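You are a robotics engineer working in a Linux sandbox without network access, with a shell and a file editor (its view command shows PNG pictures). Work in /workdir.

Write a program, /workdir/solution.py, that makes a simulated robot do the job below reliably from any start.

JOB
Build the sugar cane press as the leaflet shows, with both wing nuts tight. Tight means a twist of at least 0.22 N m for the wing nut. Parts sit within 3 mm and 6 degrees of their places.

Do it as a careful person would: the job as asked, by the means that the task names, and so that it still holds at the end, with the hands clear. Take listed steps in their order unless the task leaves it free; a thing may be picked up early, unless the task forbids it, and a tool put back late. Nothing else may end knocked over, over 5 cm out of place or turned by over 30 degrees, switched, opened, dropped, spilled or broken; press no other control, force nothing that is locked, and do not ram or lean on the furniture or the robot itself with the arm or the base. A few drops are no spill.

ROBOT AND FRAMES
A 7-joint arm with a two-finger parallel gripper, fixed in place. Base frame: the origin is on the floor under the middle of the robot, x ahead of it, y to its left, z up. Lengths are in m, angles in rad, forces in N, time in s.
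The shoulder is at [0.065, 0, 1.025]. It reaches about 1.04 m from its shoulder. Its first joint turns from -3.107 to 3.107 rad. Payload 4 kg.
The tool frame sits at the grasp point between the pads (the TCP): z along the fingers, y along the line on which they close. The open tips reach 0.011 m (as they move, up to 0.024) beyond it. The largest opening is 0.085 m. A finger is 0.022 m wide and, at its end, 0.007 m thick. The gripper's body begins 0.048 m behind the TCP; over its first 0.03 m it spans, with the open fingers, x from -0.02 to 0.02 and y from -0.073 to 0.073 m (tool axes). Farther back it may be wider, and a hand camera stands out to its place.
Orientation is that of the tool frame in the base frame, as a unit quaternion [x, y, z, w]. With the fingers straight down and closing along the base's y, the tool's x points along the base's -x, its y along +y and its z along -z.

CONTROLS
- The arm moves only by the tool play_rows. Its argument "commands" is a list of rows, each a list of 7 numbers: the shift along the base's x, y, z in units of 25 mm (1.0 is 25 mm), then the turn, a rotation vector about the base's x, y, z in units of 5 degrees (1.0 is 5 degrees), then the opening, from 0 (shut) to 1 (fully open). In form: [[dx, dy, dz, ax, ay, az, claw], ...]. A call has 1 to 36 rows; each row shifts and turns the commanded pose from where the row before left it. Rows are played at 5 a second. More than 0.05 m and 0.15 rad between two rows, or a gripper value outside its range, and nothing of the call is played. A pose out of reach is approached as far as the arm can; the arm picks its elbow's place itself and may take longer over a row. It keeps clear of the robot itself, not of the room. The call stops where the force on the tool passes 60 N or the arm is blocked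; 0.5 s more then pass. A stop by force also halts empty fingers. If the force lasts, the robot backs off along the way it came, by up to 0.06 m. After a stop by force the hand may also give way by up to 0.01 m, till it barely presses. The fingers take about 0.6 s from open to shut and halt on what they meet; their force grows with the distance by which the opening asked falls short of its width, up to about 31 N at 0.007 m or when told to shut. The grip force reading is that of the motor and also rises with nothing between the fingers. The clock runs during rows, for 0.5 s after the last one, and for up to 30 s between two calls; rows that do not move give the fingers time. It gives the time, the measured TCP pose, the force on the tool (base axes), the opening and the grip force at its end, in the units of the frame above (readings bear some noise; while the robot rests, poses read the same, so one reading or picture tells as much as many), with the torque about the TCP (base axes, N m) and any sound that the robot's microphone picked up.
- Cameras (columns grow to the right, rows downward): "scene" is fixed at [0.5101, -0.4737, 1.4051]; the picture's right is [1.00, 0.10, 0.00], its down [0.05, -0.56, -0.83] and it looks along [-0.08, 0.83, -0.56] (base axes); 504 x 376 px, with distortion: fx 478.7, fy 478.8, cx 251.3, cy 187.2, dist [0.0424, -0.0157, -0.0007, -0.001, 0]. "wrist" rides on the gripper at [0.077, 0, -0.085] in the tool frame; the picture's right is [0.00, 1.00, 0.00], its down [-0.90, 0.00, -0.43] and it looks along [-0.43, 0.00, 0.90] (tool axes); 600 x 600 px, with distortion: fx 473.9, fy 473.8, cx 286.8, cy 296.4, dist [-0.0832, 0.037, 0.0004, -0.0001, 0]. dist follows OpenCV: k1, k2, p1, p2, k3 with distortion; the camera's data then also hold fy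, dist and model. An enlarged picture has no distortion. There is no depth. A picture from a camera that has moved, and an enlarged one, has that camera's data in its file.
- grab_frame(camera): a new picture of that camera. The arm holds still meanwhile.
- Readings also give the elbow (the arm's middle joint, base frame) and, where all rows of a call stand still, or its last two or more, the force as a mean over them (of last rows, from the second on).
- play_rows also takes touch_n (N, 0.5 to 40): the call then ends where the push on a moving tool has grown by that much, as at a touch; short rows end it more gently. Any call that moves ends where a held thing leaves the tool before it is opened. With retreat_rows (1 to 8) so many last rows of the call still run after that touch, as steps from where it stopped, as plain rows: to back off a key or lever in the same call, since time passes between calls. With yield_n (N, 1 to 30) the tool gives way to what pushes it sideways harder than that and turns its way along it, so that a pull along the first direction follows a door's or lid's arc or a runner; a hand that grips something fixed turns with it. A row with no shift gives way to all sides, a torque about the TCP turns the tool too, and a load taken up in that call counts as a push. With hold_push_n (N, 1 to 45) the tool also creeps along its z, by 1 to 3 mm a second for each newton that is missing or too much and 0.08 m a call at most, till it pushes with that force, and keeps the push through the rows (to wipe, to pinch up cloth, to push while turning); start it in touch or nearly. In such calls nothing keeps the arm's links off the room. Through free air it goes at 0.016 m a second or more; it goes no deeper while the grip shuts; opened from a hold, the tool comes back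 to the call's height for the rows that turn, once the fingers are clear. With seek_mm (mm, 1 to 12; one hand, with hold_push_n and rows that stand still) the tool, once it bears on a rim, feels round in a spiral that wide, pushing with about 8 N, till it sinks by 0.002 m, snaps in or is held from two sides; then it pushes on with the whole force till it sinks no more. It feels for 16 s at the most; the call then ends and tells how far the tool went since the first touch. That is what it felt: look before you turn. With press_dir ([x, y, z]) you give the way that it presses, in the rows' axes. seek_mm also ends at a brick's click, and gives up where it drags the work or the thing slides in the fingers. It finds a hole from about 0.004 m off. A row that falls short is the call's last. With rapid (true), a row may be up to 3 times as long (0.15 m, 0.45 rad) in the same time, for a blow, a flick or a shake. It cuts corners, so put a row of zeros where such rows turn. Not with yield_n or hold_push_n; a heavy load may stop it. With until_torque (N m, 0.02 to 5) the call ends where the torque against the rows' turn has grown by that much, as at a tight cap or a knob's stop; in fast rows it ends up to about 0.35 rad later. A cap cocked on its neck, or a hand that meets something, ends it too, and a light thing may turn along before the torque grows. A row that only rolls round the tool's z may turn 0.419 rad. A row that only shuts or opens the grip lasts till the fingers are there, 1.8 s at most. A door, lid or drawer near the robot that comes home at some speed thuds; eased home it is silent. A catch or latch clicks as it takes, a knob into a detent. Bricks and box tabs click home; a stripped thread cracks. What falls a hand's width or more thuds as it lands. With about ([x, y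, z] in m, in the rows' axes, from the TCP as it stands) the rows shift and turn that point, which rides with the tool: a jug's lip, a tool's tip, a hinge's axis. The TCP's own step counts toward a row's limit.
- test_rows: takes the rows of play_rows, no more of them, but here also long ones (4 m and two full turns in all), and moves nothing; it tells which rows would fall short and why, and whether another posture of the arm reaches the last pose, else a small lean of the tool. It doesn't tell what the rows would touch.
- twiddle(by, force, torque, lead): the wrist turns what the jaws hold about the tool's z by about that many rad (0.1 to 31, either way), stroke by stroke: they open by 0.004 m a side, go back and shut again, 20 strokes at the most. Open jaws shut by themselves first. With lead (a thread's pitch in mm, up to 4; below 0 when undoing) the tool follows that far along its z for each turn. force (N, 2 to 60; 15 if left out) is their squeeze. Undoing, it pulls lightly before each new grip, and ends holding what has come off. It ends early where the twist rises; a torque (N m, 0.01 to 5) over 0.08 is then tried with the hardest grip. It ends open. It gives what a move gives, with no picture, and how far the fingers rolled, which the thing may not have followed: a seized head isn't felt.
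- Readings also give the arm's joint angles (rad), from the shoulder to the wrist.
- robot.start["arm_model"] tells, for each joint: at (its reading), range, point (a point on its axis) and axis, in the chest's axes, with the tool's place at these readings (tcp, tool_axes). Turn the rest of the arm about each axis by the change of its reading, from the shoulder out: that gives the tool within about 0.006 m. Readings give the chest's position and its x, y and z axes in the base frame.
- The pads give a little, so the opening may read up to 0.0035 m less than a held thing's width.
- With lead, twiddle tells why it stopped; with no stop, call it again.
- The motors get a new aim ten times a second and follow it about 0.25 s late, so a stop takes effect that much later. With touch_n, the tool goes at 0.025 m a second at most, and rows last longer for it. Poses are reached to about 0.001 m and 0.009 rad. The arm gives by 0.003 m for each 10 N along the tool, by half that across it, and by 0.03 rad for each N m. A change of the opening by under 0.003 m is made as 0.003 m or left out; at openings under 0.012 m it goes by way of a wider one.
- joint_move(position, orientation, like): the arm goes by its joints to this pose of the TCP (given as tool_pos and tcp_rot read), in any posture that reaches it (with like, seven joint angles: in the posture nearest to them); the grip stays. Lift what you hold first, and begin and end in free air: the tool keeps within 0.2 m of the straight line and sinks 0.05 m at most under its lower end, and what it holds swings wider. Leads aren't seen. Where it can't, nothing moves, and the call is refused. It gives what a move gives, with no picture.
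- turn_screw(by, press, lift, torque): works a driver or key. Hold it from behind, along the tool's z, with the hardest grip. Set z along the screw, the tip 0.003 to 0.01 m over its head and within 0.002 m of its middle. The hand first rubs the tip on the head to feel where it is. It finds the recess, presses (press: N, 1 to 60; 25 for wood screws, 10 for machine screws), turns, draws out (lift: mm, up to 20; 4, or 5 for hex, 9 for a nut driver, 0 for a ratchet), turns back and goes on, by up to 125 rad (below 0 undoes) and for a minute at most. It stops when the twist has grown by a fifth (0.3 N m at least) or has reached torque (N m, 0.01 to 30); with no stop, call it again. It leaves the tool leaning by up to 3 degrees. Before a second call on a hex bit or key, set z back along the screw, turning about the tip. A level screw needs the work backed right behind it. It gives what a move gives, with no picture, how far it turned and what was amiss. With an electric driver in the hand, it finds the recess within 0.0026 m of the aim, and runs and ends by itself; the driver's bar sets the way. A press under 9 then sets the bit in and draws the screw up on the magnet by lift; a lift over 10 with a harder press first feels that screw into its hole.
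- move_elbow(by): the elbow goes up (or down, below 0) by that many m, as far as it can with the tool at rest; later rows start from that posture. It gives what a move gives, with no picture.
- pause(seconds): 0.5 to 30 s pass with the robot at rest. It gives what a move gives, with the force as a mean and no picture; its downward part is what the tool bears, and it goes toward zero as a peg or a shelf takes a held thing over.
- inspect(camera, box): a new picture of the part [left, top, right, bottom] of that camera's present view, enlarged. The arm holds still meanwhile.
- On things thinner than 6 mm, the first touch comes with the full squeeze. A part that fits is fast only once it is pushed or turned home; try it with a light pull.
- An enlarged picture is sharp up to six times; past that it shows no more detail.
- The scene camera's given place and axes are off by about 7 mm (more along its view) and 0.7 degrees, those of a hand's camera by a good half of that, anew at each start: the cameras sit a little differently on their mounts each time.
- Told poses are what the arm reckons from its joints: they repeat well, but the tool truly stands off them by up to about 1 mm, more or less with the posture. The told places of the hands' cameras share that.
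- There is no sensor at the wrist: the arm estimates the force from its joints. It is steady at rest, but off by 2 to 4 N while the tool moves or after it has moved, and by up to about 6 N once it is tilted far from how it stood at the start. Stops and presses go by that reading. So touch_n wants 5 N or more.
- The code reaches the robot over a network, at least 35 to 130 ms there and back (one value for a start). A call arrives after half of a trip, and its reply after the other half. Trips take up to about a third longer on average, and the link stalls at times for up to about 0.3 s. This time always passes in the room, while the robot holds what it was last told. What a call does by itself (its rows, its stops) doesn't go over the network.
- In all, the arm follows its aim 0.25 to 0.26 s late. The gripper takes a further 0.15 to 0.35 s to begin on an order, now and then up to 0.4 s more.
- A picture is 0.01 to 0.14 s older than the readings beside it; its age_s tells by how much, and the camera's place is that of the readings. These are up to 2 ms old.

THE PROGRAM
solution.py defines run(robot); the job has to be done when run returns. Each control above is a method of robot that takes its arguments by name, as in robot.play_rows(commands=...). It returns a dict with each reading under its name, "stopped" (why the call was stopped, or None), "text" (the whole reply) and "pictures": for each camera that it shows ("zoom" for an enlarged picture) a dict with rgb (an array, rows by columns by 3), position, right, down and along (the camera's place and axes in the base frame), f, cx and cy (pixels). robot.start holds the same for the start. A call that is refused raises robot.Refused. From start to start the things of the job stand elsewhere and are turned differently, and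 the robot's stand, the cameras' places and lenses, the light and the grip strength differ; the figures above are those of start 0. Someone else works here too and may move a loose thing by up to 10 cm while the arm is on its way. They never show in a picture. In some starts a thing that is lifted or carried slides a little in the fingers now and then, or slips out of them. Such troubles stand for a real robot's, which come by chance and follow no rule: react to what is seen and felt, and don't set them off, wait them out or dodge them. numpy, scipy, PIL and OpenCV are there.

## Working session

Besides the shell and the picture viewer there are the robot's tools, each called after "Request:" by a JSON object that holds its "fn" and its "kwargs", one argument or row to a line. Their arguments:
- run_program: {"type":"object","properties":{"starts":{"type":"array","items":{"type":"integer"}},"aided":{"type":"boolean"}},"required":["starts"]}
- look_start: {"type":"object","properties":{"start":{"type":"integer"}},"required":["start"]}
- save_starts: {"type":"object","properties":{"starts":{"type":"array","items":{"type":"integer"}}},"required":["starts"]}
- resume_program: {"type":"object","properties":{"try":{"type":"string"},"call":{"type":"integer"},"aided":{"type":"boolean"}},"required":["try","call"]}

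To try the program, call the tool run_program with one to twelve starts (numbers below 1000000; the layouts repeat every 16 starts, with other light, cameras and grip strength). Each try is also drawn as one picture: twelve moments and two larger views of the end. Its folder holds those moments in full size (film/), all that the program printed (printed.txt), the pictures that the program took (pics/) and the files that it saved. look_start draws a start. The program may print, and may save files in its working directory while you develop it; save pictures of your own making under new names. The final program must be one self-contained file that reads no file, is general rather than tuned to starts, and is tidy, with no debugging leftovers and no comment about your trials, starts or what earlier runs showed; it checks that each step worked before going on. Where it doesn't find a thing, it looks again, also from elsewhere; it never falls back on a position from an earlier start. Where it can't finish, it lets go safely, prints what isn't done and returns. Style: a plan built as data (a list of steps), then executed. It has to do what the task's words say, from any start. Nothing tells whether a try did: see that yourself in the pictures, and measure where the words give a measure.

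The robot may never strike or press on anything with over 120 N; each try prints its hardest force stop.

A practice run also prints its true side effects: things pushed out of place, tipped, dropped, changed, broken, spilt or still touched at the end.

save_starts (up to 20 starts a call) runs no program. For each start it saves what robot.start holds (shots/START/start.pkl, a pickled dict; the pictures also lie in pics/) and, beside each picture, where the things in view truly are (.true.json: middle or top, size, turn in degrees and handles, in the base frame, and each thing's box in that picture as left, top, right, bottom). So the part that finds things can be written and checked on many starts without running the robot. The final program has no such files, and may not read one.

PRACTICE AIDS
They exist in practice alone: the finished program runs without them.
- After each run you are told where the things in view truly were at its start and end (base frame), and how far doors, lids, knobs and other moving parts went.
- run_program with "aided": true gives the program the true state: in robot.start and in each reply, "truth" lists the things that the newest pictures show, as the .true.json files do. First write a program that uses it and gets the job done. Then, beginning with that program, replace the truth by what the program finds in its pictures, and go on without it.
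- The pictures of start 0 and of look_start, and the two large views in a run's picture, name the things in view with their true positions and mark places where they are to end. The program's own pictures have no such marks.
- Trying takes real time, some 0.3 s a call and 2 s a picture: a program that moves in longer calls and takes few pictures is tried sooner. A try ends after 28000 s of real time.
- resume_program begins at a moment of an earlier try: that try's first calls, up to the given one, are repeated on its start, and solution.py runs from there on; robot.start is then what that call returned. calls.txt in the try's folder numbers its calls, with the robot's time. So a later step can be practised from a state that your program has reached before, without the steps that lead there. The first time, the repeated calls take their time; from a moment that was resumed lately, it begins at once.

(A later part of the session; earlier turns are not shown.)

Request:
{"fn": "run_program", "kwargs": {
  "starts": [57,59,60,48,49,50,52,56]
}}

```text
start 57: the program ran to its end; ended at 1501 s after 1260 calls; force stops 0; side effects: none; picture: runs/047_start57/film.png
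truly, at the start (base frame, m): red press base middle [0.329, 0.428, 0.817], turned -45.0 degrees; brass bush middle [-0.073, 0.547, 0.762], turned 110.0 degrees; brass bush middle [-0.033, 0.65, 0.762], turned 92.0 degrees; fluted roller middle [0.215, 0.5, 0.8], turned -143.0 degrees; iron gear middle [0.484, 0.142, 0.758], turned 138.0 degrees; brass bush middle [0.137, 0.781, 0.762], turned -108.0 degrees; brass bush middle [0.014, 0.747, 0.753], turned -76.0 degrees; fluted roller middle [0.034, 0.443, 0.816], turned -164.0 degrees; iron gear middle [0.468, 0.293, 0.758], turned 43.0 degrees; brass bush middle [0.203, 0.711, 0.762], turned -101.0 degrees; brass bush middle [0.096, 0.696, 0.762], turned -45.0 degrees; fluted roller middle [0.257, 0.686, 0.773], turned -35.0 degrees; iron gear middle [0.616, 0.118, 0.758], turned 48.0 degrees; red top plate middle [0.576, 0.293, 0.766], turned -45.0 degrees; turning bar middle [0.223, 0.322, 0.787], turned -45.0 degrees; wing nut middle [0.508, 0.048, 0.76], turned -37.0 degrees
truly, at the end (base frame, m): red press base middle [0.329, 0.428, 0.817], turned -45.0 degrees; fluted roller middle [0.304, 0.446, 0.84], turned -126.0 degrees; iron gear middle [0.304, 0.446, 0.882], turned 146.0 degrees; iron gear middle [0.348, 0.446, 0.882], turned 46.0 degrees; fluted roller middle [0.348, 0.402, 0.84], turned -34.0 degrees; iron gear middle [0.349, 0.402, 0.882], turned 146.0 degrees; red top plate middle [0.337, 0.435, 0.862], turned -45.0 degrees; turning bar middle [0.348, 0.447, 0.923], turned -45.0 degrees; wing nut middle [0.271, 0.5, 0.879], turned 98.0 degrees; wing nut middle [0.401, 0.37, 0.879], turned 100.0 degrees; green work board middle [0.304, 0.403, 0.756], turned -45.0 degrees; bar rest middle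 [0.226, 0.325, 0.762], turned -45.0 degrees; cane press leaflet middle [0.362, 0.822, 0.873], turned -48.0 degrees
[1417s c1185]    load 0.48/0.48 gap 47.9 shift [ 0. -0. -0.] turn [-0.  0.  0.]
[1417s c1186]    track_base base 0.61 shift [-0.4  0.3 -0. ] turn [-0. -0.  0.]
[1417s c1187]    sight_built roller 0.41 shift [-0.1 -0.   0. ] turn [-0. -0. -5.]
[1421s c1189]    guarded9 free left [ 0.3 -0.4 -0.9] F [-1.2 -0.2 -0.9]
[1426s c1193]    guarded9 free left [-0.8  0.4  2.9] F [-0.3  0.9  2.1]
[1430s c1197]    placed gear 0.70 fill 0.82 shown 0.86
[1430s c1197]    in place: [0.8 0.9 0. ] yaw -0.4 lean [ 0.3 -0.2]
[1430s c1197] == fit the right gear
[1438s c1204]   study gear score 0.71 moved 5.2 tilt 0 [421.5  18.8   0.1] yaw 2.7 lean [-0.1  0. ]
[1438s c1204]   plan w48.1 play 6.0 lean 0 up None 0.2s
[1440s c1206]    pick gear 0.72 shift [-0.5  0.1  0. ] turn [ 0.   0.1 -0. ]
[1443s c1208]    guarded8 free left [ 0.6 -0.4 -0. ] F [-0.9  1.3  0.8]
[1446s c1212]    load 0.61/0.61 gap 47.9 shift [ 0.2  0.1 -0. ] turn [0.1 0.  0. ]
[1452s c1215]    load 0.49/0.49 gap 47.9 shift [ 0.1  0.  -0.1] turn [-0.  -0.1 -0. ]
[1452s c1216]    track_base base 0.57 shift [ 0.4 -0.5 -0. ] turn [ 0. -0. -0.]
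[1452s c1217]    sight_built roller 0.50 shift [ 0.1 -0.  -0. ] turn [0.  0.  7.1]
[1456s c1219]    guarded9 free left [-0.5  0.4 -0.2] F [-1.3 -1.3  0.3]
[1461s c1223]    guarded9 free left [-0.  -0.2  3.5] F [-1.2  0.   1.1]
[1464s c1227]    placed gear 0.77 fill 0.83 shown 0.87
[1464s c1227]    in place: [1.4 0.8 0. ] yaw 90.0 lean [ 0.1 -0.2]
[1464s c1227] == fit the turning bar
[1466s c1231]   scan -nut[-84, -184, 2]t47m0.23
[1471s c1235]   study bar score 0.64 moved 1.4 tilt 0 [  -0.2 -116.4    0.5] yaw -0.1 lean [-0.4  0.1]
[1471s c1235]   plan w18.0 play 6.0 lean 0 up None 0.0s
[1478s c1239]    pick bar 0.54 shift [ 1.7 -0.8  0. ] turn [ 1.8 -1.   0.1]
[1481s c1241]    guarded8 free left [ 0.2  0.1 -0.8] F [-1.2  0.2  2.3]
[1484s c1245]    load 0.34/0.30 gap 18.2 shift [ 0.1 -0.3  0.3] turn [-0.8  0.5  0. ]
[1488s c1247]    load 0.29/0.30 gap 18.2 shift [ 0.1 -0.1  0.2] turn [-0.4  0.1 -0. ]
[1488s c1248]    track_base base 0.55 shift [ 0.8  1.1 -0. ] turn [ 0.  -0.   0.4]
[1488s c1249]    sight_built gear 0.77 shift [-0.2 -0.4  0. ] turn [-0.   0.   0.6]
[1492s c1251]    guarded9 free left [ 1.  -0.7  0.1] F [-1.2 -0.5 -1. ]
[1496s c1255]    guarded9 free left [0.2 0.2 2.2] F [-1.9 -0.3  2.2]
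[1500s c1259]    placed bar 0.59 fill 0.74 shown 0.59
[1500s c1259]    in place: [-0.5  0.   0. ] yaw -0.4 lean [0.4 0.5]
The press is built.
[1501s c1260] END pics 519 real 1835s

start 59: the program ran to its end; ended at 1192 s after 919 calls; force stops 0; side effects: none; picture: runs/047_start59/film.png
truly, at the start (base frame, m): red press base middle [0.4, 0.361, 0.817], turned -44.0 degrees; brass bush middle [0.149, 0.696, 0.762], turned -171.0 degrees; brass bush middle [0.192, 0.534, 0.762], turned 78.0 degrees; fluted roller middle [0.068, 0.413, 0.816], turned -107.0 degrees; iron gear middle [0.606, 0.14, 0.758], turned -158.0 degrees; brass bush middle [0.136, 0.439, 0.762], turned 120.0 degrees; brass bush middle [0.143, 0.625, 0.762], turned 118.0 degrees; fluted roller middle [-0.111, 0.592, 0.761], turned 46.0 degrees; iron gear middle [0.51, 0.113, 0.758], turned -24.0 degrees; brass bush middle [0.29, 0.586, 0.762], turned 51.0 degrees; brass bush middle [0.23, 0.684, 0.762], turned 77.0 degrees; fluted roller middle [0.382, 0.549, 0.773], turned -71.0 degrees; iron gear middle [0.681, 0.02, 0.754], turned 72.0 degrees; red top plate middle [0.649, 0.23, 0.766], turned -44.0 degrees; turning bar middle [0.295, 0.254, 0.787], turned -44.0 degrees; wing nut middle [0.56, -0.017, 0.76], turned 96.0 degrees
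truly, at the end (base frame, m): red press base middle [0.4, 0.361, 0.817], turned -44.0 degrees; iron gear middle [0.373, 0.379, 0.882], turned 147.0 degrees; fluted roller middle [0.418, 0.334, 0.84], turned -32.0 degrees; iron gear middle [0.417, 0.379, 0.882], turned -44.0 degrees; fluted roller middle [0.373, 0.378, 0.84], turned -33.0 degrees; iron gear middle [0.418, 0.335, 0.882], turned -123.0 degrees; red top plate middle [0.407, 0.368, 0.862], turned -44.0 degrees; turning bar middle [0.418, 0.379, 0.923], turned -45.0 degrees; wing nut middle [0.472, 0.304, 0.879], turned -79.0 degrees; wing nut middle [0.341, 0.432, 0.879], turned 102.0 degrees; green work board middle [0.375, 0.336, 0.756], turned -44.0 degrees; bar rest middle [0.298, 0.256, 0.762], turned -44.0 degrees; cane press leaflet middle [0.464, 0.736, 0.873], turned -51.0 degrees
d 0.67/0.67 gap 48.0 shift [ 0.3  0.1 -0.2] turn [ 0.   0.2 -0.2]
[1109s c846]    load 0.66/0.66 gap 48.0 shift [ 0. -0. -0.] turn [-0.  0. -0.]
[1109s c847]    track_base base 0.55 shift [-0.6 -0.2 -0. ] turn [-0.  -0.   0.1]
[1109s c848]    sight_built roller 0.52 shift [ 0.4 -0.  -0. ] turn [-0.   0.   3.8]
[1113s c850]    guarded9 free left [-0.1  0.3  0.3] F [-0.2 -0.9  0.4]
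[1118s c854]    guarded9 free left [0.8 0.2 3. ] F [-1.4 -1.   2.9]
[1122s c858]    placed gear 0.76 fill 0.84 shown 0.88
[1122s c858]    in place: [ 0.7  0.5 -0. ] yaw -89.8 lean [-0.1  0. ]
[1122s c858] == fit the right gear
[1130s c865]   study gear score 0.74 moved 1.8 tilt 22 [439.6 -14.5  -3. ] yaw 120.1 lean [ 0.  21.9]
[1130s c865]   plan w48.1 play 6.0 lean 22 up None 0.4s
[1133s c867]    pick gear 0.71 shift [-0.2  0.5  0. ] turn [ 0.2  0.  -0.1]
[1135s c869]    guarded8 free left [-0.  -0.7 -0.6] F [-0.5  0.5 -0.4]
[1139s c873]    load 0.59/0.59 gap 48.0 shift [ 0.5  0.1 -0.6] turn [-0.5  0.1 -0. ]
[1147s c877]    load 0.70/0.70 gap 48.0 shift [ 0.1 -0.  -0.2] turn [ 0.  0. -0.]
[1147s c878]    track_base base 0.54 shift [ 0.5 -0.4 -0. ] turn [-0.   0.  -0.3]
[1147s c879]    sight_built roller 0.38 shift [0.4 0.8 0. ] turn [-0.   0.  -0.9]
[1151s c881]    guarded9 free left [-0.6  0.1  0.3] F [-0.8 -0.8 -1.1]
[1156s c885]    guarded9 free left [0.2 0.3 2.7] F [-1.6  0.1  2.3]
[1160s c889]    placed gear 0.81 fill 0.82 shown 0.87
[1160s c889]    in place: [0.6 0.5 0. ] yaw -90.0 lean [-0.   0.3]
[1160s c889] == fit the turning bar
[1167s c896]   study bar score 0.64 moved 1.2 tilt 0 [  -0.4 -116.2    1.7] yaw 179.9 lean [-0.3  0.3]
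[1167s c896]   plan w18.0 play 6.0 lean 0 up None 0.0s
[1170s c898]    pick bar 0.73 shift [-0.4  0.2  0. ] turn [-0.5 -1.   0. ]
[1173s c900]    guarded8 free left [-0.3  0.1 -0.1] F [-0.9  0.6  1.4]
[1176s c904]    load 0.38/0.41 gap 18.1 shift [-0.1 -0.1  0.3] turn [-0.4 -0.6 -0.1]
[1179s c906]    load 0.36/0.37 gap 18.1 shift [-0.1 -0.1  0.2] turn [ 0.1 -0.5 -0.1]
[1179s c907]    track_base base 0.63 shift [1.4 1.  0. ] turn [ 0.  -0.  -0.1]
[1179s c908]    sight_built gear 0.77 shift [-1.7  0.1 -0. ] turn [-0.   0.   0.4]
[1184s c910]    guarded9 free left [ 0.6 -0.  -0.1] F [-2.2  0.3 -1.1]
[1187s c914]    guarded9 free left [ 0.6 -0.1  2.5] F [-2.5 -0.9  1.6]
[1191s c918]    placed bar 0.73 fill 0.75 shown 0.60
[1191s c918]    in place: [-0.1 -0.8  0. ] yaw 179.9 lean [ 0.2 -0.7]
The press is built.
[1192s c919] END pics 312 real 1413s

start 60: the program ran to its end; ended at 2130 s after 5369 calls; force stops 0; side effects: none; picture: runs/047_start60/film.png
truly, at the start (base frame, m): red press base middle [0.35, 0.437, 0.817], turned 154.0 degrees; brass bush middle [0.052, 0.653, 0.762], turned 177.0 degrees; brass bush middle [-0.039, 0.521, 0.762], turned -46.0 degrees; fluted roller middle [0.085, 0.366, 0.804], turned 7.0 degrees; iron gear middle [0.43, 0.245, 0.758], turned 153.0 degrees; brass bush middle [0.077, 0.53, 0.762], turned 54.0 degrees; brass bush middle [-0.006, 0.488, 0.762], turned 127.0 degrees; fluted roller middle [0.144, 0.638, 0.816], turned -72.0 degrees; iron gear middle [0.509, 0.219, 0.758], turned -45.0 degrees; brass bush middle [0.124, 0.75, 0.762], turned -98.0 degrees; brass bush middle [0.235, 0.665, 0.762], turned -164.0 degrees; fluted roller middle [0.205, 0.587, 0.818], turned -45.0 degrees; iron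 gear middle [0.576, 0.091, 0.758], turned -107.0 degrees; red top plate middle [0.576, 0.293, 0.766], turned -45.0 degrees; turning bar middle [0.223, 0.322, 0.787], turned -45.0 degrees; wing nut middle [0.474, 0.31, 0.76], turned -71.0 degrees
truly, at the end (base frame, m): red press base middle [0.35, 0.437, 0.817], turned 154.0 degrees; brass bush middle [0.052, 0.653, 0.762], turned 177.0 degrees; brass bush middle [-0.039, 0.521, 0.762], turned -46.0 degrees; fluted roller middle [0.085, 0.366, 0.804], turned 7.0 degrees; iron gear middle [0.43, 0.245, 0.758], turned 153.0 degrees; brass bush middle [0.077, 0.53, 0.762], turned 54.0 degrees; brass bush middle [-0.006, 0.488, 0.762], turned 127.0 degrees; fluted roller middle [0.144, 0.638, 0.816], turned -72.0 degrees; iron gear middle [0.509, 0.219, 0.758], turned -45.0 degrees; brass bush middle [0.235, 0.665, 0.762], turned -164.0 degrees; fluted roller middle [0.205, 0.587, 0.818], turned -45.0 degrees; iron gear middle [0.576, 0.091, 0.758], turned -107.0 degrees; red top plate middle [0.576, 0.293, 0.766], turned -45.0 degrees; turning bar middle [0.223, 0.322, 0.787], turned -45.0 degrees; wing nut middle [0.474, 0.31, 0.76], turned -71.0 degrees; wing nut middle [0.362, 0.166, 0.76], turned -88.0 degrees
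: the robot refused to joint_move (it found no way there; nothing moved)
[2120s c5347]    call play_rows stop:  F [ 1.  -2.8 -1.2] gap 85.2 q3 -1.27 ["out of reach, approached as far as the arm can: row 1 (row 1: the arm would meet the robot's body; short by 0.03 m and 0.0 rad)"]
[2120s c5348]    trouble: the robot refused to joint_move (it found no way there; nothing moved)
[2121s c5349]    call play_rows stop:  F [ 1.2 -2.8 -1.2] gap 85.2 q3 -1.27 ["out of reach, approached as far as the arm can: row 1 (row 1: the arm would meet the robot's body; short by 0.03 m and 0.0 rad)"]
[2121s c5350]    trouble: the robot refused to joint_move (it found no way there; nothing moved)
[2122s c5351]    call play_rows stop:  F [ 1.2 -2.9 -1.2] gap 85.2 q3 -1.27 ["out of reach, approached as far as the arm can: row 1 (row 1: the arm would meet the robot's body; short by 0.03 m and 0.0 rad)"]
[2122s c5352]    trouble: the robot refused to joint_move (it found no way there; nothing moved)
[2123s c5353]    call play_rows stop:  F [ 1.1 -2.8 -1.3] gap 85.2 q3 -1.27 ["out of reach, approached as far as the arm can: row 1 (row 1: the arm would meet the robot's body; short by 0.03 m and 0.0 rad)"]
[2123s c5354]    trouble: the robot refused to joint_move (it found no way there; nothing moved)
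[2123s c5354]    NOT ARRIVED [  47.3  196.3 -119.8] [ 1.9  1.3 -1.3  0.6  1.2  0.6 -0.4]
[2123s c5366] survey {'bar': 1}
[2123s c5366]    trouble: no bush is in sight
To fit the lower back bush: no bush is in sight.
[2123s c5366] !! recover
[2129s c5368]    call play_rows stop: stopped in row 2: the arm was blocked (arm near the robot's body); the commanded pose is n F [ 0.4 -3.2 -0.8] gap 85.2 q3 -1.36 
[2129s c5368]    trouble: the hand was stopped on its way
To fit the lower back bush: the hand was stopped on its way.
[2130s c5369]    call play_rows stop:  F [ 0.5 -2.6 -0.7] gap 85.2 q3 -1.37 ["out of reach, approached as far as the arm can: row 1 (row 1: the arm would meet the robot's body; short by 0.012 m and 0.0 rad)"]
Not done: fit the lower back bush; fit the lower left bush; fit the lower right bush; fit the back roller; fit the left roller; fit the right roller; fit the top plate; fit the upper back bush; fit the upper left bush; fit the upper right bush; put on the left wing nut; put on the right wing nut; tighten the left wing nut; tighten the right wing nut; fit the back gear; fit the left gear; fit the right gear; fit the turning bar.
[2130s c5369] END pics 2931 real 3754s

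start 48: the program ran to its end; ended at 1249 s after 1056 calls; force stops 0; side effects: none; picture: runs/047_start48/film.png
truly, at the start (base frame, m): red press base middle [0.524, 0.402, 0.817], turned 48.0 degrees; brass bush middle [0.332, 0.282, 0.762], turned 78.0 degrees; brass bush middle [0.189, 0.421, 0.762], turned -93.0 degrees; fluted roller middle [0.42, 0.485, 0.816], turned -53.0 degrees; iron gear middle [0.622, 0.11, 0.758], turned -36.0 degrees; brass bush middle [0.133, 0.46, 0.753], turned -37.0 degrees; brass bush middle [0.348, 0.458, 0.762], turned 68.0 degrees; fluted roller middle [0.144, 0.701, 0.816], turned 113.0 degrees; iron gear middle [0.479, 0.148, 0.758], turned -176.0 degrees; brass bush middle [0.344, 0.689, 0.762], turned -135.0 degrees; brass bush middle [0.325, 0.639, 0.762], turned -142.0 degrees; fluted roller middle [0.254, 0.697, 0.816], turned -87.0 degrees; iron gear middle [0.557, 0.222, 0.758], turned 59.0 degrees; red top plate middle [0.718, 0.293, 0.766], turned -45.0 degrees; turning bar middle [0.364, 0.322, 0.787], turned -45.0 degrees; wing nut middle [0.535, 0.097, 0.76], turned 89.0 degrees
truly, at the end (base frame, m): red press base middle [0.524, 0.402, 0.817], turned 48.0 degrees; fluted roller middle [0.505, 0.42, 0.84], turned -42.0 degrees; iron gear middle [0.551, 0.422, 0.882], turned -30.0 degrees; fluted roller middle [0.55, 0.422, 0.84], turned 59.0 degrees; iron gear middle [0.507, 0.375, 0.882], turned -120.0 degrees; fluted roller middle [0.507, 0.375, 0.84], turned -121.0 degrees; iron gear middle [0.506, 0.42, 0.882], turned 138.0 degrees; red top plate middle [0.517, 0.409, 0.862], turned 48.0 degrees; turning bar middle [0.506, 0.42, 0.923], turned 49.0 degrees; wing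 nut middle [0.577, 0.478, 0.879], turned -160.0 degrees; wing nut middle [0.455, 0.34, 0.879], turned -161.0 degrees; green work board middle [0.445, 0.403, 0.756], turned -45.0 degrees; bar rest middle [0.367, 0.325, 0.762], turned -45.0 degrees
 load 0.33/0.33 gap 47.9 shift [ 0.   0.2 -0.4] turn [0.1 0.2 0.1]
[1160s c966]    load 0.59/0.59 gap 47.9 shift [0. 0. 0.] turn [0. 0. 0.]
[1160s c967]    track_base base 0.60 shift [-0.  -0.2  0. ] turn [-0.  -0.  -0.1]
[1160s c968]    sight_built roller 0.37 shift [-0.2 -0.1  0. ] turn [0.  0.  6.4]
[1164s c970]    guarded9 free left [0.3 0.  0.3] F [-0.5  0.2 -0.6]
[1169s c974]    guarded9 free left [-0.6 -0.1  3.5] F [-0.9  0.2  2.2]
[1173s c978]    placed gear 0.79 fill 0.82 shown 0.87
[1173s c978]    in place: [-0.1 -0.3  0. ] yaw -0.1 lean [-0.1  0.1]
[1173s c978] == fit the right gear
[1181s c990]   study gear score 0.69 moved 1.9 tilt 0 [331.7 -83.5   0.1] yaw -81.2 lean [-0.1 -0.2]
[1181s c990]   plan w48.1 play 6.0 lean 0 up None 0.2s
[1183s c992]    pick gear 0.76 shift [-0.2  0.3  0. ] turn [0.  0.2 0. ]
[1186s c994]    guarded8 free left [ 0.  -0.3  0.4] F [ 0.7 -0.1  1.3]
[1190s c998]    load 0.44/0.44 gap 47.9 shift [ 0.1  0.1 -0.4] turn [ 0.2 -0.1 -0. ]
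[1194s c1001]    load 0.53/0.53 gap 47.9 shift [ 0.1 -0.  -0.1] turn [0. 0. 0.]
[1194s c1002]    track_base base 0.58 shift [-0.2  0.8 -0. ] turn [-0.  0.  0.]
[1194s c1003]    sight_built roller 0.42 shift [-0.1 -0.3 -0. ] turn [-0.  -0.   0.9]
[1198s c1005]    guarded9 free left [ 0.4  0.6 -0.5] F [-0.8  1.6 -0.4]
[1204s c1009]    guarded9 free left [-0.1 -0.   3.9] F [-0.6  0.9  1. ]
[1209s c1013]    placed gear 0.79 fill 0.69 shown 0.88
[1209s c1013]    in place: [ 0.6 -1.6  0. ] yaw -179.9 lean [0.1 0.2]
[1209s c1013] == fit the turning bar
[1219s c1031]   study bar score 0.61 moved 0.9 tilt 1 [  -0.5 -116.     0.9] yaw 0.0 lean [-0.6  0.2]
[1219s c1031]   plan w18.0 play 6.0 lean 1 up None 0.0s
[1224s c1034]    pick bar 0.72 shift [0.4 0.9 0. ] turn [ 1.8 -0.7  0. ]
[1227s c1036]    guarded8 free left [-0.2 -0.3 -0.1] F [-0.9  1.4  1.6]
[1230s c1040]    load 0.39/0.44 gap 18.0 shift [-0.1  0.1  0. ] turn [ 2.  -0.4 -0.1]
[1235s c1043]    load 0.27/0.26 gap 18.0 shift [-0.1  0.  -0. ] turn [ 0.5 -0.1  0. ]
[1235s c1044]    track_base base 0.49 shift [-0.6 -1.  -0. ] turn [ 0.  -0.  -0.3]
[1235s c1045]    sight_built gear 0.67 shift [ 1.   0.3 -0. ] turn [ 0.  -0.   0.5]
[1240s c1047]    guarded9 free left [-0.5  0.3  0.1] F [0.7 1.  0.6]
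[1244s c1051]    guarded9 free left [ 0.3 -0.5  3.8] F [-0.1  2.3  0.1]
[1248s c1055]    placed bar 0.66 fill 0.74 shown 0.61
[1248s c1055]    in place: [ 0.7 -0.3  0. ] yaw 0.4 lean [0.3 0.6]
The press is built.
[1249s c1056] END pics 440 real 1691s

start 49: the program ran to its end; ended at 1283 s after 959 calls; force stops 0; side effects: none; picture: runs/047_start49/film.png
truly, at the start (base frame, m): red press base middle [0.435, 0.463, 0.817], turned -45.0 degrees; brass bush middle [0.38, 0.638, 0.762], turned 31.0 degrees; brass bush middle [0.025, 0.569, 0.753], turned 81.0 degrees; fluted roller middle [0.168, 0.486, 0.816], turned 37.0 degrees; iron gear middle [0.484, 0.261, 0.758], turned -67.0 degrees; brass bush middle [0.054, 0.666, 0.762], turned -4.0 degrees; brass bush middle [0.185, 0.665, 0.762], turned 50.0 degrees; fluted roller middle [0.301, 0.458, 0.773], turned -132.0 degrees; iron gear middle [0.559, 0.529, 0.758], turned -22.0 degrees; brass bush middle [0.26, 0.776, 0.762], turned -76.0 degrees; brass bush middle [0.262, 0.673, 0.762], turned 160.0 degrees; fluted roller middle [0.203, 0.732, 0.816], turned 173.0 degrees; iron gear middle [0.657, 0.244, 0.758], turned 56.0 degrees; red top plate middle [0.682, 0.329, 0.766], turned -45.0 degrees; turning bar middle [0.329, 0.357, 0.787], turned -45.0 degrees; wing nut middle [0.605, 0.081, 0.76], turned -92.0 degrees
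truly, at the end (base frame, m): red press base middle [0.435, 0.463, 0.817], turned -45.0 degrees; iron gear middle [0.409, 0.482, 0.882], turned -34.0 degrees; fluted roller middle [0.453, 0.438, 0.84], turned -124.0 degrees; iron gear middle [0.453, 0.483, 0.882], turned -44.0 degrees; fluted roller middle [0.409, 0.481, 0.84], turned 148.0 degrees; iron gear middle [0.454, 0.438, 0.882], turned 146.0 degrees; red top plate middle [0.442, 0.471, 0.862], turned -45.0 degrees; turning bar middle [0.453, 0.483, 0.923], turned -45.0 degrees; wing nut middle [0.507, 0.405, 0.879], turned 102.0 degrees; wing nut middle [0.377, 0.536, 0.879], turned 105.0 degrees; green work board middle [0.41, 0.439, 0.756], turned -45.0 degrees; bar rest middle [0.332, 0.36, 0.762], turned -45.0 degrees; cane press leaflet middle [0.438, 0.858, 0.873], turned -48.0 degrees
load 0.49/0.48 gap 48.0 shift [-0.2  0.  -0. ] turn [ 0.1 -0.4  0. ]
[1194s c882]    load 0.05/0.47 gap 48.0 shift [-0.2  0.   4.2] turn [-0.2 -0.5  0. ]
[1194s c883]    track_base base 0.55 shift [-0.  0. -0.] turn [ 0. -0. -0.]
[1194s c884]    sight_built roller 0.41 shift [ 0.6 -0.5 -0. ] turn [-0.  -0.  -1.6]
[1199s c886]    guarded9 free left [-0.  -0.  -0.1] F [-0.7 -0.3  0.6]
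[1204s c890]    guarded9 free left [0.  0.4 2.2] F [-0.9  0.4  1.9]
[1208s c894]    placed gear 0.68 fill 0.83 shown 0.88
[1208s c894]    in place: [ 0.1  0.5 -0. ] yaw 0.1 lean [ 0.1 -0. ]
[1208s c894] == fit the right gear
[1218s c905]   study gear score 0.75 moved 1.0 tilt 0 [312.1  37.2   0.1] yaw 100.7 lean [-0.  -0.2]
[1218s c905]   plan w48.1 play 6.0 lean 0 up None 0.2s
[1221s c907]    pick gear 0.77 shift [-0.5 -0.4  0. ] turn [ 0.   0.2 -0. ]
[1224s c909]    guarded8 free left [ 0.3  0.  -0.1] F [-0.8  0.2  1.5]
[1228s c913]    load 0.60/0.60 gap 48.0 shift [ 0.1 -0.1 -0.2] turn [-0.1  0.   0.1]
[1234s c916]    load 0.57/0.57 gap 48.0 shift [ 0.  0. -0.] turn [0.1 0.  0. ]
[1234s c917]    track_base base 0.54 shift [-0.7  0.5 -0. ] turn [-0.   0.  -0.1]
[1234s c918]    sight_built roller 0.32 shift [ 1.4 -0.8 -0. ] turn [-0.  -0.  -1.7]
[1238s c920]    guarded9 free left [-0.3 -0.4  0.9] F [-1.2  0.1 -0.3]
[1243s c924]    guarded9 free left [0.3 0.5 2.6] F [-1.   1.1  1.5]
[1247s c928]    placed gear 0.74 fill 0.84 shown 0.88
[1247s c928]    in place: [ 1.5  1.1 -0. ] yaw 179.9 lean [-0.   0.1]
[1247s c928] == fit the turning bar
[1255s c936]   study bar score 0.60 moved 0.8 tilt 0 [   0.5 -115.1    0.6] yaw -180.0 lean [-0.4 -0. ]
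[1255s c936]   plan w18.0 play 6.0 lean 0 up None 0.0s
[1258s c938]    pick bar 0.59 shift [-0.  -0.6  0. ] turn [ 1.4 -2.1 -0.1]
[1261s c940]    guarded8 free left [ 0.4  0.4 -0.3] F [-0.7  1.1  0.7]
[1265s c944]    load 0.28/0.27 gap 17.9 shift [ 0.  -0.1 -0.1] turn [-0.2 -0.4  0.1]
[1268s c946]    load 0.24/0.26 gap 17.9 shift [ 0.  -0.1  0. ] turn [ 0.1 -0.4 -0. ]
[1268s c947]    track_base base 0.47 shift [ 2.   0.2 -0. ] turn [0.  0.  0.6]
[1268s c948]    sight_built gear 0.74 shift [-0.6 -1.5  0. ] turn [-0. -0.  1.]
[1274s c950]    guarded9 free left [ 0.1 -0.7 -0.2] F [-0.8 -1.1 -1.7]
[1278s c954]    guarded9 free left [-0.2 -0.5  3.3] F [-0.7  1.1  0.5]
[1282s c958]    placed bar 0.54 fill 0.71 shown 0.59
[1282s c958]    in place: [-1.2 -0.9  0. ] yaw 179.7 lean [-0.2  0.3]
The press is built.
[1283s c959] END pics 340 real 1632s

start 50: the program ran to its end; ended at 1090 s after 873 calls; force stops 0; side effects: none; picture: runs/047_start50/film.png
truly, at the start (base frame, m): red press base middle [0.446, 0.387, 0.817], turned -46.0 degrees; brass bush middle [0.086, 0.506, 0.762], turned -18.0 degrees; brass bush middle [0.072, 0.562, 0.762], turned 129.0 degrees; fluted roller middle [0.159, 0.545, 0.816], turned 13.0 degrees; iron gear middle [0.34, 0.195, 0.757], turned 35.0 degrees; brass bush middle [0.133, 0.647, 0.762], turned 134.0 degrees; brass bush middle [0.428, 0.559, 0.762], turned 63.0 degrees; fluted roller middle [0.109, 0.427, 0.804], turned 97.0 degrees; iron gear middle [0.501, 0.06, 0.758], turned -151.0 degrees; brass bush middle [0.393, 0.615, 0.762], turned 96.0 degrees; brass bush middle [0.23, 0.697, 0.762], turned -92.0 degrees; fluted roller middle [0.336, 0.655, 0.816], turned 25.0 degrees; iron gear middle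 [0.597, 0.013, 0.758], turned -32.0 degrees; red top plate middle [0.691, 0.248, 0.766], turned -46.0 degrees; turning bar middle [0.338, 0.282, 0.787], turned -46.0 degrees; wing nut middle [0.506, 0.201, 0.76], turned 131.0 degrees
truly, at the end (base frame, m): red press base middle [0.445, 0.387, 0.817], turned -46.0 degrees; fluted roller middle [0.463, 0.36, 0.84], turned -36.0 degrees; iron gear middle [0.463, 0.36, 0.882], turned 145.0 degrees; fluted roller middle [0.42, 0.406, 0.84], turned 145.0 degrees; iron gear middle [0.421, 0.406, 0.882], turned -125.0 degrees; iron gear middle [0.465, 0.405, 0.882], turned 44.0 degrees; red top plate middle [0.453, 0.394, 0.862], turned -46.0 degrees; turning bar middle [0.465, 0.404, 0.923], turned -45.0 degrees; wing nut middle [0.389, 0.46, 0.879], turned 100.0 degrees; wing nut middle [0.516, 0.328, 0.879], turned 94.0 degrees; green work board middle [0.42, 0.362, 0.756], turned -46.0 degrees; bar rest middle [0.34, 0.285, 0.762], turned -46.0 degrees; cane press leaflet middle [0.492, 0.782, 0.873], turned -44.0 degrees
ear score 0.77 moved 1.6 tilt 27 [  65.  -172.8   -1. ] yaw -9.5 lean [27.4 -0.1]
[997s c785]   plan w48.1 play 6.0 lean 10 up 10 1.6s
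[1001s c787]    pick gear 0.81 shift [-0.3  0.1  0. ] turn [ 0.1 -0.1  0. ]
[1004s c789]    guarded8 free left [-0.2  0.2  0.3] F [ 0.1  0.1 -0.4]
[1008s c793]    load 0.38/0.39 gap 48.1 shift [-0.2  0.  -0. ] turn [0.2 0.2 0.6]
[1012s c795]    load 0.59/0.59 gap 48.1 shift [ 0. -0. -0.] turn [0. 0. 0.]
[1016s c798]    guarded6 free left [-0.4  0.1  2.7] F [-0.3 -0.7  1.1]
[1019s c801]   put [170.1 -70.   -0. ] yaw 6.0 lean [-0.  0.]
[1025s c811]   study gear score 0.77 moved 0.8 tilt 0 [169.8 -70.7   0. ] yaw 96.3 lean [ 0.  -0.1]
[1025s c811]   plan w48.1 play 6.0 lean 0 up None 0.2s
[1028s c813]    pick gear 0.76 shift [-0.4  0.1  0. ] turn [-0.   0.3  0. ]
[1031s c815]    guarded8 free left [ 0.4  0.4 -1. ] F [-0.3 -0.6 -0.3]
[1035s c819]    load 0.56/0.56 gap 48.1 shift [ 0.1  0.  -0.5] turn [-0.1 -0.   0.1]
[1040s c822]    load 0.67/0.66 gap 48.1 shift [ 0.1  0.  -0.1] turn [0. 0. 0.]
[1040s c823]    track_base base 0.58 shift [-0.2 -0.6 -0. ] turn [ 0.  0. -0.]
[1040s c824]    sight_built roller 0.40 shift [0.5 0.2 0. ] turn [ 0.   0.  -0.5]
[1044s c826]    guarded9 free left [ 0.3  0.7 -1.2] F [ 0.   0.3 -1. ]
[1050s c830]    guarded9 free left [-0.6 -0.9  3.6] F [0.6 0.4 0.5]
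[1053s c834]    placed gear 0.77 fill 0.85 shown 0.87
[1053s c834]    in place: [ 0.6 -0.1  0. ] yaw 179.6 lean [0.  0.1]
[1053s c834] == fit the turning bar
[1057s c846]   scan -nut[-75, -145, 20]t120m0.26
[1064s c850]   study bar score 0.62 moved 1.3 tilt 0 [  -0.3 -115.2    1.8] yaw -179.9 lean [-0.3  0. ]
[1064s c850]   plan w18.0 play 6.0 lean 0 up None 0.0s
[1067s c852]    pick bar 0.71 shift [-1.4  0.8  0. ] turn [-0.4  0.4 -0.1]
[1070s c854]    guarded8 free left [-0.1 -0.6  0.3] F [ 0.7 -1.2  0. ]
[1073s c858]    load 0.31/0.31 gap 18.0 shift [ 0.1 -0.2  0.1] turn [ 1.1 -0.   0.1]
[1076s c860]    load 0.30/0.27 gap 18.0 shift [0.  0.  0.2] turn [ 1.  -0.5 -0.1]
[1076s c861]    track_base base 0.57 shift [ 1.3  0.6 -0. ] turn [0.  0.  0.2]
[1076s c862]    sight_built gear 0.79 shift [-0.7 -0.3 -0. ] turn [-0.   0.  -0.8]
[1081s c864]    guarded9 free left [-0.6  0.  -1.1] F [-0.3  0.3 -2. ]
[1085s c868]    guarded9 free left [0.1 0.3 4.5] F [-0.8  0.7 -1.5]
[1088s c872]    placed bar 0.77 fill 0.85 shown 0.56
[1088s c872]    in place: [ 0.1 -0.4  0. ] yaw -179.6 lean [ 0.3 -0.2]
The press is built.
[1090s c873] END pics 322 real 1348s

start 52: the program ran to its end; ended at 1731 s after 1899 calls; force stops 0; side effects: none; picture: runs/047_start52/film.png
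truly, at the start (base frame, m): red press base middle [0.367, 0.46, 0.817], turned -52.0 degrees; brass bush middle [0.146, 0.378, 0.753], turned 148.0 degrees; brass bush middle [0.189, 0.792, 0.762], turned -38.0 degrees; fluted roller middle [0.024, 0.575, 0.816], turned -100.0 degrees; iron gear middle [0.579, 0.209, 0.758], turned -86.0 degrees; brass bush middle [0.194, 0.554, 0.762], turned -40.0 degrees; brass bush middle [0.008, 0.707, 0.75], turned 19.0 degrees; fluted roller middle [0.417, 0.594, 0.816], turned 138.0 degrees; iron gear middle [0.513, 0.052, 0.758], turned -121.0 degrees; brass bush middle [0.229, 0.661, 0.762], turned -113.0 degrees; brass bush middle [0.242, 0.752, 0.762], turned -32.0 degrees; fluted roller middle [0.304, 0.649, 0.816], turned 135.0 degrees; iron gear middle [0.659, 0.105, 0.758], turned -119.0 degrees; red top plate middle [0.646, 0.282, 0.766], turned -46.0 degrees; turning bar middle [0.293, 0.32, 0.787], turned -46.0 degrees; wing nut middle [0.457, 0.142, 0.76], turned 4.0 degrees
truly, at the end (base frame, m): red press base middle [0.367, 0.46, 0.817], turned -52.0 degrees; brass bush middle [0.344, 0.48, 0.866], turned -113.0 degrees; brass bush middle [0.388, 0.474, 0.866], turned -74.0 degrees; fluted roller middle [0.344, 0.48, 0.84], turned -130.0 degrees; iron gear middle [0.579, 0.209, 0.758], turned -86.0 degrees; brass bush middle [0.382, 0.431, 0.866], turned 157.0 degrees; fluted roller middle [0.382, 0.431, 0.84], turned 140.0 degrees; iron gear middle [0.513, 0.052, 0.758], turned -121.0 degrees; fluted roller middle [0.387, 0.475, 0.84], turned 39.0 degrees; iron gear middle [0.659, 0.105, 0.758], turned -119.0 degrees; red top plate middle [0.375, 0.465, 0.862], turned -52.0 degrees; turning bar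 middle [0.293, 0.32, 0.787], turned -46.0 degrees; wing nut middle [0.449, 0.312, 0.763], turned -34.0 degrees; wing nut middle [0.318, 0.539, 0.886], turned -52.0 degrees; green work board middle [0.377, 0.399, 0.756], turned -46.0 degrees; bar rest middle [0.296, 0.322, 0.762], turned -46.0 degrees
stopped on its way
[1492s c1503]    trouble: the nut is not in the fingers
[1492s c1503]    LOST gap 26.4 for 37.5
To put on the right wing nut: the nut is not in the fingers.
[1492s c1503] !! recover
[1497s c1509]    placed nut 0.09 fill 0.20 shown 1.00
[1497s c1509]    in place: None
[1502s c1553]   scan +nut[111, -6, 12]t169m0.28
[1536s c1593]   scan +nut[108, -145, 18]t90m0.30
[1548s c1597]   study nut score 0.54 moved 2.1 tilt 179 [111.8  -7.4  21.9] yaw 105.3 lean [ 92.2 153.2]
[1548s c1597] survey {'bar': 1, 'gear': 3, 'nut': 2}
[1550s c1615]   scan +nut[58, -111, 9]t85m0.24
[1560s c1619]   study nut score 0.48 moved 0.5 tilt 179 [112.1  -7.8  21.7] yaw 20.5 lean [171.6  50.6]
[1560s c1619]    trouble: there is no way to take the nut
To put on the right wing nut: there is no way to take the nut.
[1560s c1619] !! recover
[1567s c1625]    placed nut 0.10 fill 0.20 shown 1.00
[1567s c1625]    in place: None
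[1585s c1661]   scan -nut[108, -145, 18]t90m0.30 -nut[58, -111, 9]t85m0.24
[1595s c1705] survey {'bar': 1, 'gear': 3, 'nut': 1}
[1613s c1733]   scan +nut[58, -111, 9]t84m0.23
[1624s c1737]   study nut score 0.53 moved 0.2 tilt 180 [112.3  -7.8  21.6] yaw 6.4 lean [177.   29.9]
[1624s c1737]    trouble: there is no way to take the nut
To put on the right wing nut: there is no way to take the nut.
[1624s c1737] !! recover
[1631s c1743]    placed nut 0.09 fill 0.19 shown 1.00
[1631s c1743]    in place: None
[1652s c1773]   scan -nut[58, -111, 9]t84m0.23
[1656s c1783] survey {'bar': 1, 'gear': 3, 'nut': 1}
[1664s c1812]   scan +nut[58, -108, 9]t85m0.23
[1675s c1816]   study nut score 0.54 moved 0.3 tilt 180 [112.3  -8.1  21.7] yaw -38.9 lean [175.  -40.6]
[1675s c1816]    trouble: there is no way to take the nut
To put on the right wing nut: there is no way to take the nut.
[1675s c1816] !! recover
[1682s c1822]    placed nut 0.09 fill 0.18 shown 1.00
[1682s c1822]    in place: None
[1699s c1854]   scan -nut[58, -108, 9]t85m0.23
[1708s c1869] survey {'bar': 1, 'gear': 3, 'nut': 1}
[1717s c1894]   scan +nut[58, -110, 9]t84m0.24
[1727s c1898]   study nut score 0.49 moved 0.6 tilt 179 [111.9  -7.5  21.6] yaw 9.4 lean [175.9  34.1]
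[1727s c1898]    trouble: there is no way to take the nut
To put on the right wing nut: there is no way to take the nut.
Not done: put on the right wing nut; tighten the left wing nut; tighten the right wing nut; fit the back gear; fit the left gear; fit the right gear; fit the turning bar.
[1731s c1899] END pics 1182 real 2354s

start 56: the program ran to its end; ended at 1403 s after 1063 calls; force stops 0; side effects: none; picture: runs/047_start56/film.png
truly, at the start (base frame, m): red press base middle [0.539, 0.082, 0.817], turned -81.0 degrees; brass bush middle [0.343, 0.544, 0.75], turned -105.0 degrees; brass bush middle [0.285, 0.438, 0.762], turned -24.0 degrees; fluted roller middle [0.271, 0.299, 0.804], turned 0.0 degrees; iron gear middle [0.376, -0.306, 0.758], turned 136.0 degrees; brass bush middle [0.397, 0.475, 0.762], turned -139.0 degrees; brass bush middle [0.463, 0.476, 0.762], turned 17.0 degrees; fluted roller middle [0.493, 0.357, 0.816], turned -77.0 degrees; iron gear middle [0.441, -0.095, 0.758], turned -9.0 degrees; brass bush middle [0.582, 0.265, 0.762], turned -38.0 degrees; brass bush middle [0.537, 0.424, 0.762], turned 0.0 degrees; fluted roller middle [0.581, 0.337, 0.816], turned 138.0 degrees; iron gear middle [0.314, -0.208, 0.758], turned -90.0 degrees; red top plate middle [0.565, -0.2, 0.766], turned -90.0 degrees; turning bar middle [0.335, 0.07, 0.787], turned -90.0 degrees; wing nut middle [0.294, -0.127, 0.76], turned -106.0 degrees
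truly, at the end (base frame, m): red press base middle [0.539, 0.083, 0.817], turned -81.0 degrees; fluted roller middle [0.54, 0.051, 0.84], turned -69.0 degrees; iron gear middle [0.54, 0.051, 0.882], turned -69.0 degrees; fluted roller middle [0.529, 0.112, 0.84], turned -69.0 degrees; iron gear middle [0.565, 0.087, 0.882], turned 12.0 degrees; iron gear middle [0.529, 0.112, 0.882], turned -70.0 degrees; red top plate middle [0.549, 0.083, 0.862], turned -80.0 degrees; turning bar middle [0.565, 0.087, 0.923], turned -81.0 degrees; wing nut middle [0.564, -0.007, 0.879], turned -119.0 degrees; wing nut middle [0.534, 0.175, 0.879], turned -116.0 degrees; green work board middle [0.45, 0.07, 0.756], turned -90.0 degrees; bar rest middle [0.339, 0.07, 0.762], turned -90.0 degrees; cane press leaflet middle [0.813, 0.299, 0.873], turned -82.0 degrees
7] turn [-0.1  0.  -0.1]
[1307s c985]    call play_rows stop: stopped in row 4: the held thing left the tool; the commanded pose is now the measured one F [-1.3  0.   0.2] gap 37.6 q3 -0.25 
[1307s c985]    trouble: the hand was stopped on its way
[1307s c985]    trouble: the gear is not in the fingers
[1307s c985]    LOST gap 37.6 for 48.1
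To fit the right gear: the gear is not in the fingers.
[1307s c985] !! recover
[1312s c991]    placed gear 0.06 fill 0.05 shown 0.88
[1312s c991]    in place: None
[1318s c995]   scan +gear[82, -11, 10]t10m0.50
[1332s c1003] survey {'bar': 1, 'gear': 1}
[1344s c1011]   study gear score 0.63 moved 3.9 tilt 0 [ 81.7 -10.7   0.1] yaw -162.6 lean [0.1 0.3]
[1344s c1011]   plan w48.1 play 6.0 lean 0 up None 0.2s
[1347s c1013]    pick gear 0.76 shift [-0.6 -0.4  0. ] turn [-0.3  0.1 -0.1]
[1349s c1015]    guarded8 free left [0.2 0.3 0. ] F [-2.   0.7 -0.4]
[1353s c1019]    load 0.61/0.61 gap 47.9 shift [ 0.1  0.1 -0.1] turn [ 0.  -0.1  0. ]
[1356s c1021]    load 0.62/0.62 gap 47.9 shift [ 0.  0. -0.] turn [-0.  0. -0.]
[1356s c1022]    track_base base 0.56 shift [-0.2 -0.8 -0. ] turn [ 0.   0.  -0.2]
[1356s c1023]    sight_built roller 0.40 shift [ 0.3  0.5 -0. ] turn [-0. -0. -7.]
[1360s c1025]    guarded9 free left [-0.5  0.   0.2] F [-3.9 -1.8  3.1]
[1365s c1029]    guarded9 free left [0.3 0.  2.6] F [0.1 1.2 3.1]
[1368s c1033]    placed gear 0.81 fill 0.83 shown 0.87
[1368s c1033]    in place: [0.2 0.9 0. ] yaw -179.7 lean [0.1 0.1]
[1368s c1033] == fit the turning bar
[1375s c1039]   study bar score 0.64 moved 0.6 tilt 0 [  -0.7 -115.5    1.1] yaw 179.9 lean [-0.2  0.3]
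[1375s c1039]   plan w18.0 play 6.0 lean 0 up None 0.0s
[1379s c1041]    pick bar 0.71 shift [ 0.1 -0.4  0. ] turn [-0.1 -0.4  0.1]
[1381s c1043]    guarded8 free left [ 0.6 -0.2  0.4] F [-0.3 -1.1  1.7]
[1385s c1047]    load 0.39/0.40 gap 18.0 shift [-0.  -0.1 -0. ] turn [-0.1 -0.4 -0.1]
[1390s c1050]    load 0.38/0.37 gap 18.0 shift [-0.1 -0.1  0.1] turn [-0.1 -0.4  0.1]
[1390s c1051]    track_base base 0.48 shift [ 0.9  0.5 -0. ] turn [ 0.  -0.   0.5]
[1390s c1052]    sight_built gear 0.79 shift [-0.5 -0.6 -0. ] turn [-0.  0.  2.]
[1394s c1054]    guarded9 free left [ 0.1 -0.1  0.1] F [-1.6 -0.9  0.9]
[1398s c1058]    guarded9 free left [-0.5 -0.1  2. ] F [ 2.  -0.1  1.9]
[1402s c1062]    placed bar 0.72 fill 0.75 shown 0.60
[1402s c1062]    in place: [-0.7 -0.8  0. ] yaw 179.6 lean [ 0.2 -0.3]
The press is built.
[1403s c1063] END pics 361 real 1726s
```

```bash
cd /workdir; head -40 runs/047_start60/printed.txt | cut -c1-260; grep -c . runs/047_start60/printed.txt
```

```text
[0s c0] == find the press
[3s c2]    trouble: the robot refused to joint_move (it found no way there; nothing moved)
[13s c5]    trouble: the robot refused to joint_move (it found no way there; nothing moved)
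[18s c6]    call play_rows stop:  F [ 0.1 -4.3 -0.8] gap 85.2 q3 -1.20 ["out of reach, approached as far as the arm can: row 7 (row 7: the arm would meet the robot's body; short by 0.033 m and 0.052 rad)"]
[18s c7]    trouble: the robot refused to joint_move (it found no way there; nothing moved)
[20s c8]    call play_rows stop:  F [ 0.1 -3.5 -1.1] gap 85.2 q3 -1.19 ["out of reach, approached as far as the arm can: row 2 (row 2: the arm would meet the robot's body; short by 0.033 m and 0.052 rad)"]
[20s c9]    trouble: the robot refused to joint_move (it found no way there; nothing moved)
[21s c10]    call play_rows stop:  F [-0.2 -4.  -0.6] gap 85.2 q3 -1.19 ["out of reach, approached as far as the arm can: row 2 (row 2: the arm would meet the robot's body; short by 0.03 m and 0.052 rad)"]
[21s c11]    trouble: the robot refused to joint_move (it found no way there; nothing moved)
[22s c12]    call play_rows stop:  F [-0.1 -3.4 -0.4] gap 85.2 q3 -1.19 ["out of reach, approached as far as the arm can: row 1 (row 1: the arm would meet the robot's body; short by 0.029 m and 0.052 rad)"]
[22s c13]    trouble: the robot refused to joint_move (it found no way there; nothing moved)
[23s c14]    call play_rows stop:  F [-0.1 -3.3 -0.4] gap 85.2 q3 -1.19 ["out of reach, approached as far as the arm can: row 1 (row 1: the arm would meet the robot's body; short by 0.03 m and 0.052 rad)"]
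[23s c15]    trouble: the robot refused to joint_move (it found no way there; nothing moved)
[23s c15]    NOT ARRIVED [29.3 -4.8  0.8] [ 1.9  1.  -1.2  1.1  1.2  0.3  0.3]
[25s c18]    call play_rows stop:  F [-0.4 -5.  -0.1] gap 85.2 q3 -1.23 ["out of reach, approached as far as the arm can: row 1 (row 1: the arm would meet the robot's body; short by 0.011 m and 0.0 rad)"]
[25s c19]    trouble: the robot refused to joint_move (it found no way there; nothing moved)
[26s c20]    call play_rows stop:  F [-0.6 -3.2 -0.4] gap 85.2 q3 -1.29 ["out of reach, approached as far as the arm can: row 1 (row 1: the arm would meet the robot's body; short by 0.024 m and 0.0 rad)"]
[26s c21]    trouble: the robot refused to joint_move (it found no way there; nothing moved)
[26s c22]    call play_rows stop:  F [-0.8 -3.  -0.5] gap 85.2 q3 -1.30 ["out of reach, approached as far as the arm can: row 1 (row 1: the arm would meet the robot's body; short by 0.024 m and 0.0 rad)"]
[26s c23]    trouble: the robot refused to joint_move (it found no way there; nothing moved)
[27s c24]    call play_rows stop:  F [-0.9 -3.1 -0.5] gap 85.2 q3 -1.30 ["out of reach, approached as far as the arm can: row 1 (row 1: the arm would meet the robot's body; short by 0.023 m and 0.0 rad)"]
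[27s c25]    trouble: the robot refused to joint_move (it found no way there; nothing moved)
[28s c26]    call play_rows stop:  F [-0.8 -3.1 -0.5] gap 85.2 q3 -1.30 ["out of reach, approached as far as the arm can: row 1 (row 1: the arm would meet the robot's body; short by 0.023 m and 0.0 rad)"]
[28s c27]    trouble: the robot refused to joint_move (it found no way there; nothing moved)
[28s c27]    NOT ARRIVED [-156.8 -141.3  -22.7] [ 1.9  1.  -1.3  1.1  1.2  0.4  0.3]
[30s c29]    call play_rows stop:  F [-0.8 -3.1 -0.4] gap 85.2 q3 -1.30 ["out of reach, approached as far as the arm can: row 1 (row 1: the arm would meet the robot's body; short by 0.02 m and 0.0 rad)"]
[30s c30]    trouble: the robot refused to joint_move (it found no way there; nothing moved)
[30s c31]    call play_rows stop:  F [-0.8 -3.1 -0.4] gap 85.2 q3 -1.30 ["out of reach, approached as far as the arm can: row 1 (row 1: the arm would meet the robot's body; short by 0.02 m and 0.0 rad)"]
[30s c32]    trouble: the robot refused to joint_move (it found no way there; nothing moved)
[31s c33]    call play_rows stop:  F [-0.8 -3.2 -0.6] gap 85.2 q3 -1.30 ["out of reach, approached as far as the arm can: row 1 (row 1: the arm would meet the robot's body; short by 0.02 m and 0.0 rad)"]
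[31s c34]    trouble: the robot refused to joint_move (it found no way there; nothing moved)
[32s c35]    call play_rows stop:  F [-0.7 -3.1 -0.4] gap 85.2 q3 -1.30 ["out of reach, approached as far as the arm can: row 1 (row 1: the arm would meet the robot's body; short by 0.02 m and 0.0 rad)"]
[32s c36]    trouble: the robot refused to joint_move (it found no way there; nothing moved)
[33s c37]    call play_rows stop:  F [-0.8 -3.1 -0.5] gap 85.2 q3 -1.30 ["out of reach, approached as far as the arm can: row 1 (row 1: the arm would meet the robot's body; short by 0.02 m and 0.0 rad)"]
[33s c38]    trouble: the robot refused to joint_move (it found no way there; nothing moved)
[33s c38]    NOT ARRIVED [-257.3 -224.1  -38.3] [ 1.9  1.  -1.3  1.1  1.2  0.4  0.3]
[35s c40]    call play_rows stop:  F [ 1.3 -2.8 -0.3] gap 85.2 q3 -1.37 ["out of reach, approached as far as the arm can: row 2 (row 2: the arm would meet the robot's body; short by 0.004 m and 0.07 rad)"]
[35s c41]    trouble: the robot refused to joint_move (it found no way there; nothing moved)
[36s c42]    call play_rows stop: stopped in row 2: the arm was blocked (arm near the robot's body); the commanded pose is n F [ 0.4 -3.7  1.2] gap 85.2 q3 -1.37 ["out of reach, approached as far as the arm can: row 2 (row 2: the arm would meet the robot's bod
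[36s c42]    trouble: the hand was stopped on its way
3062
```

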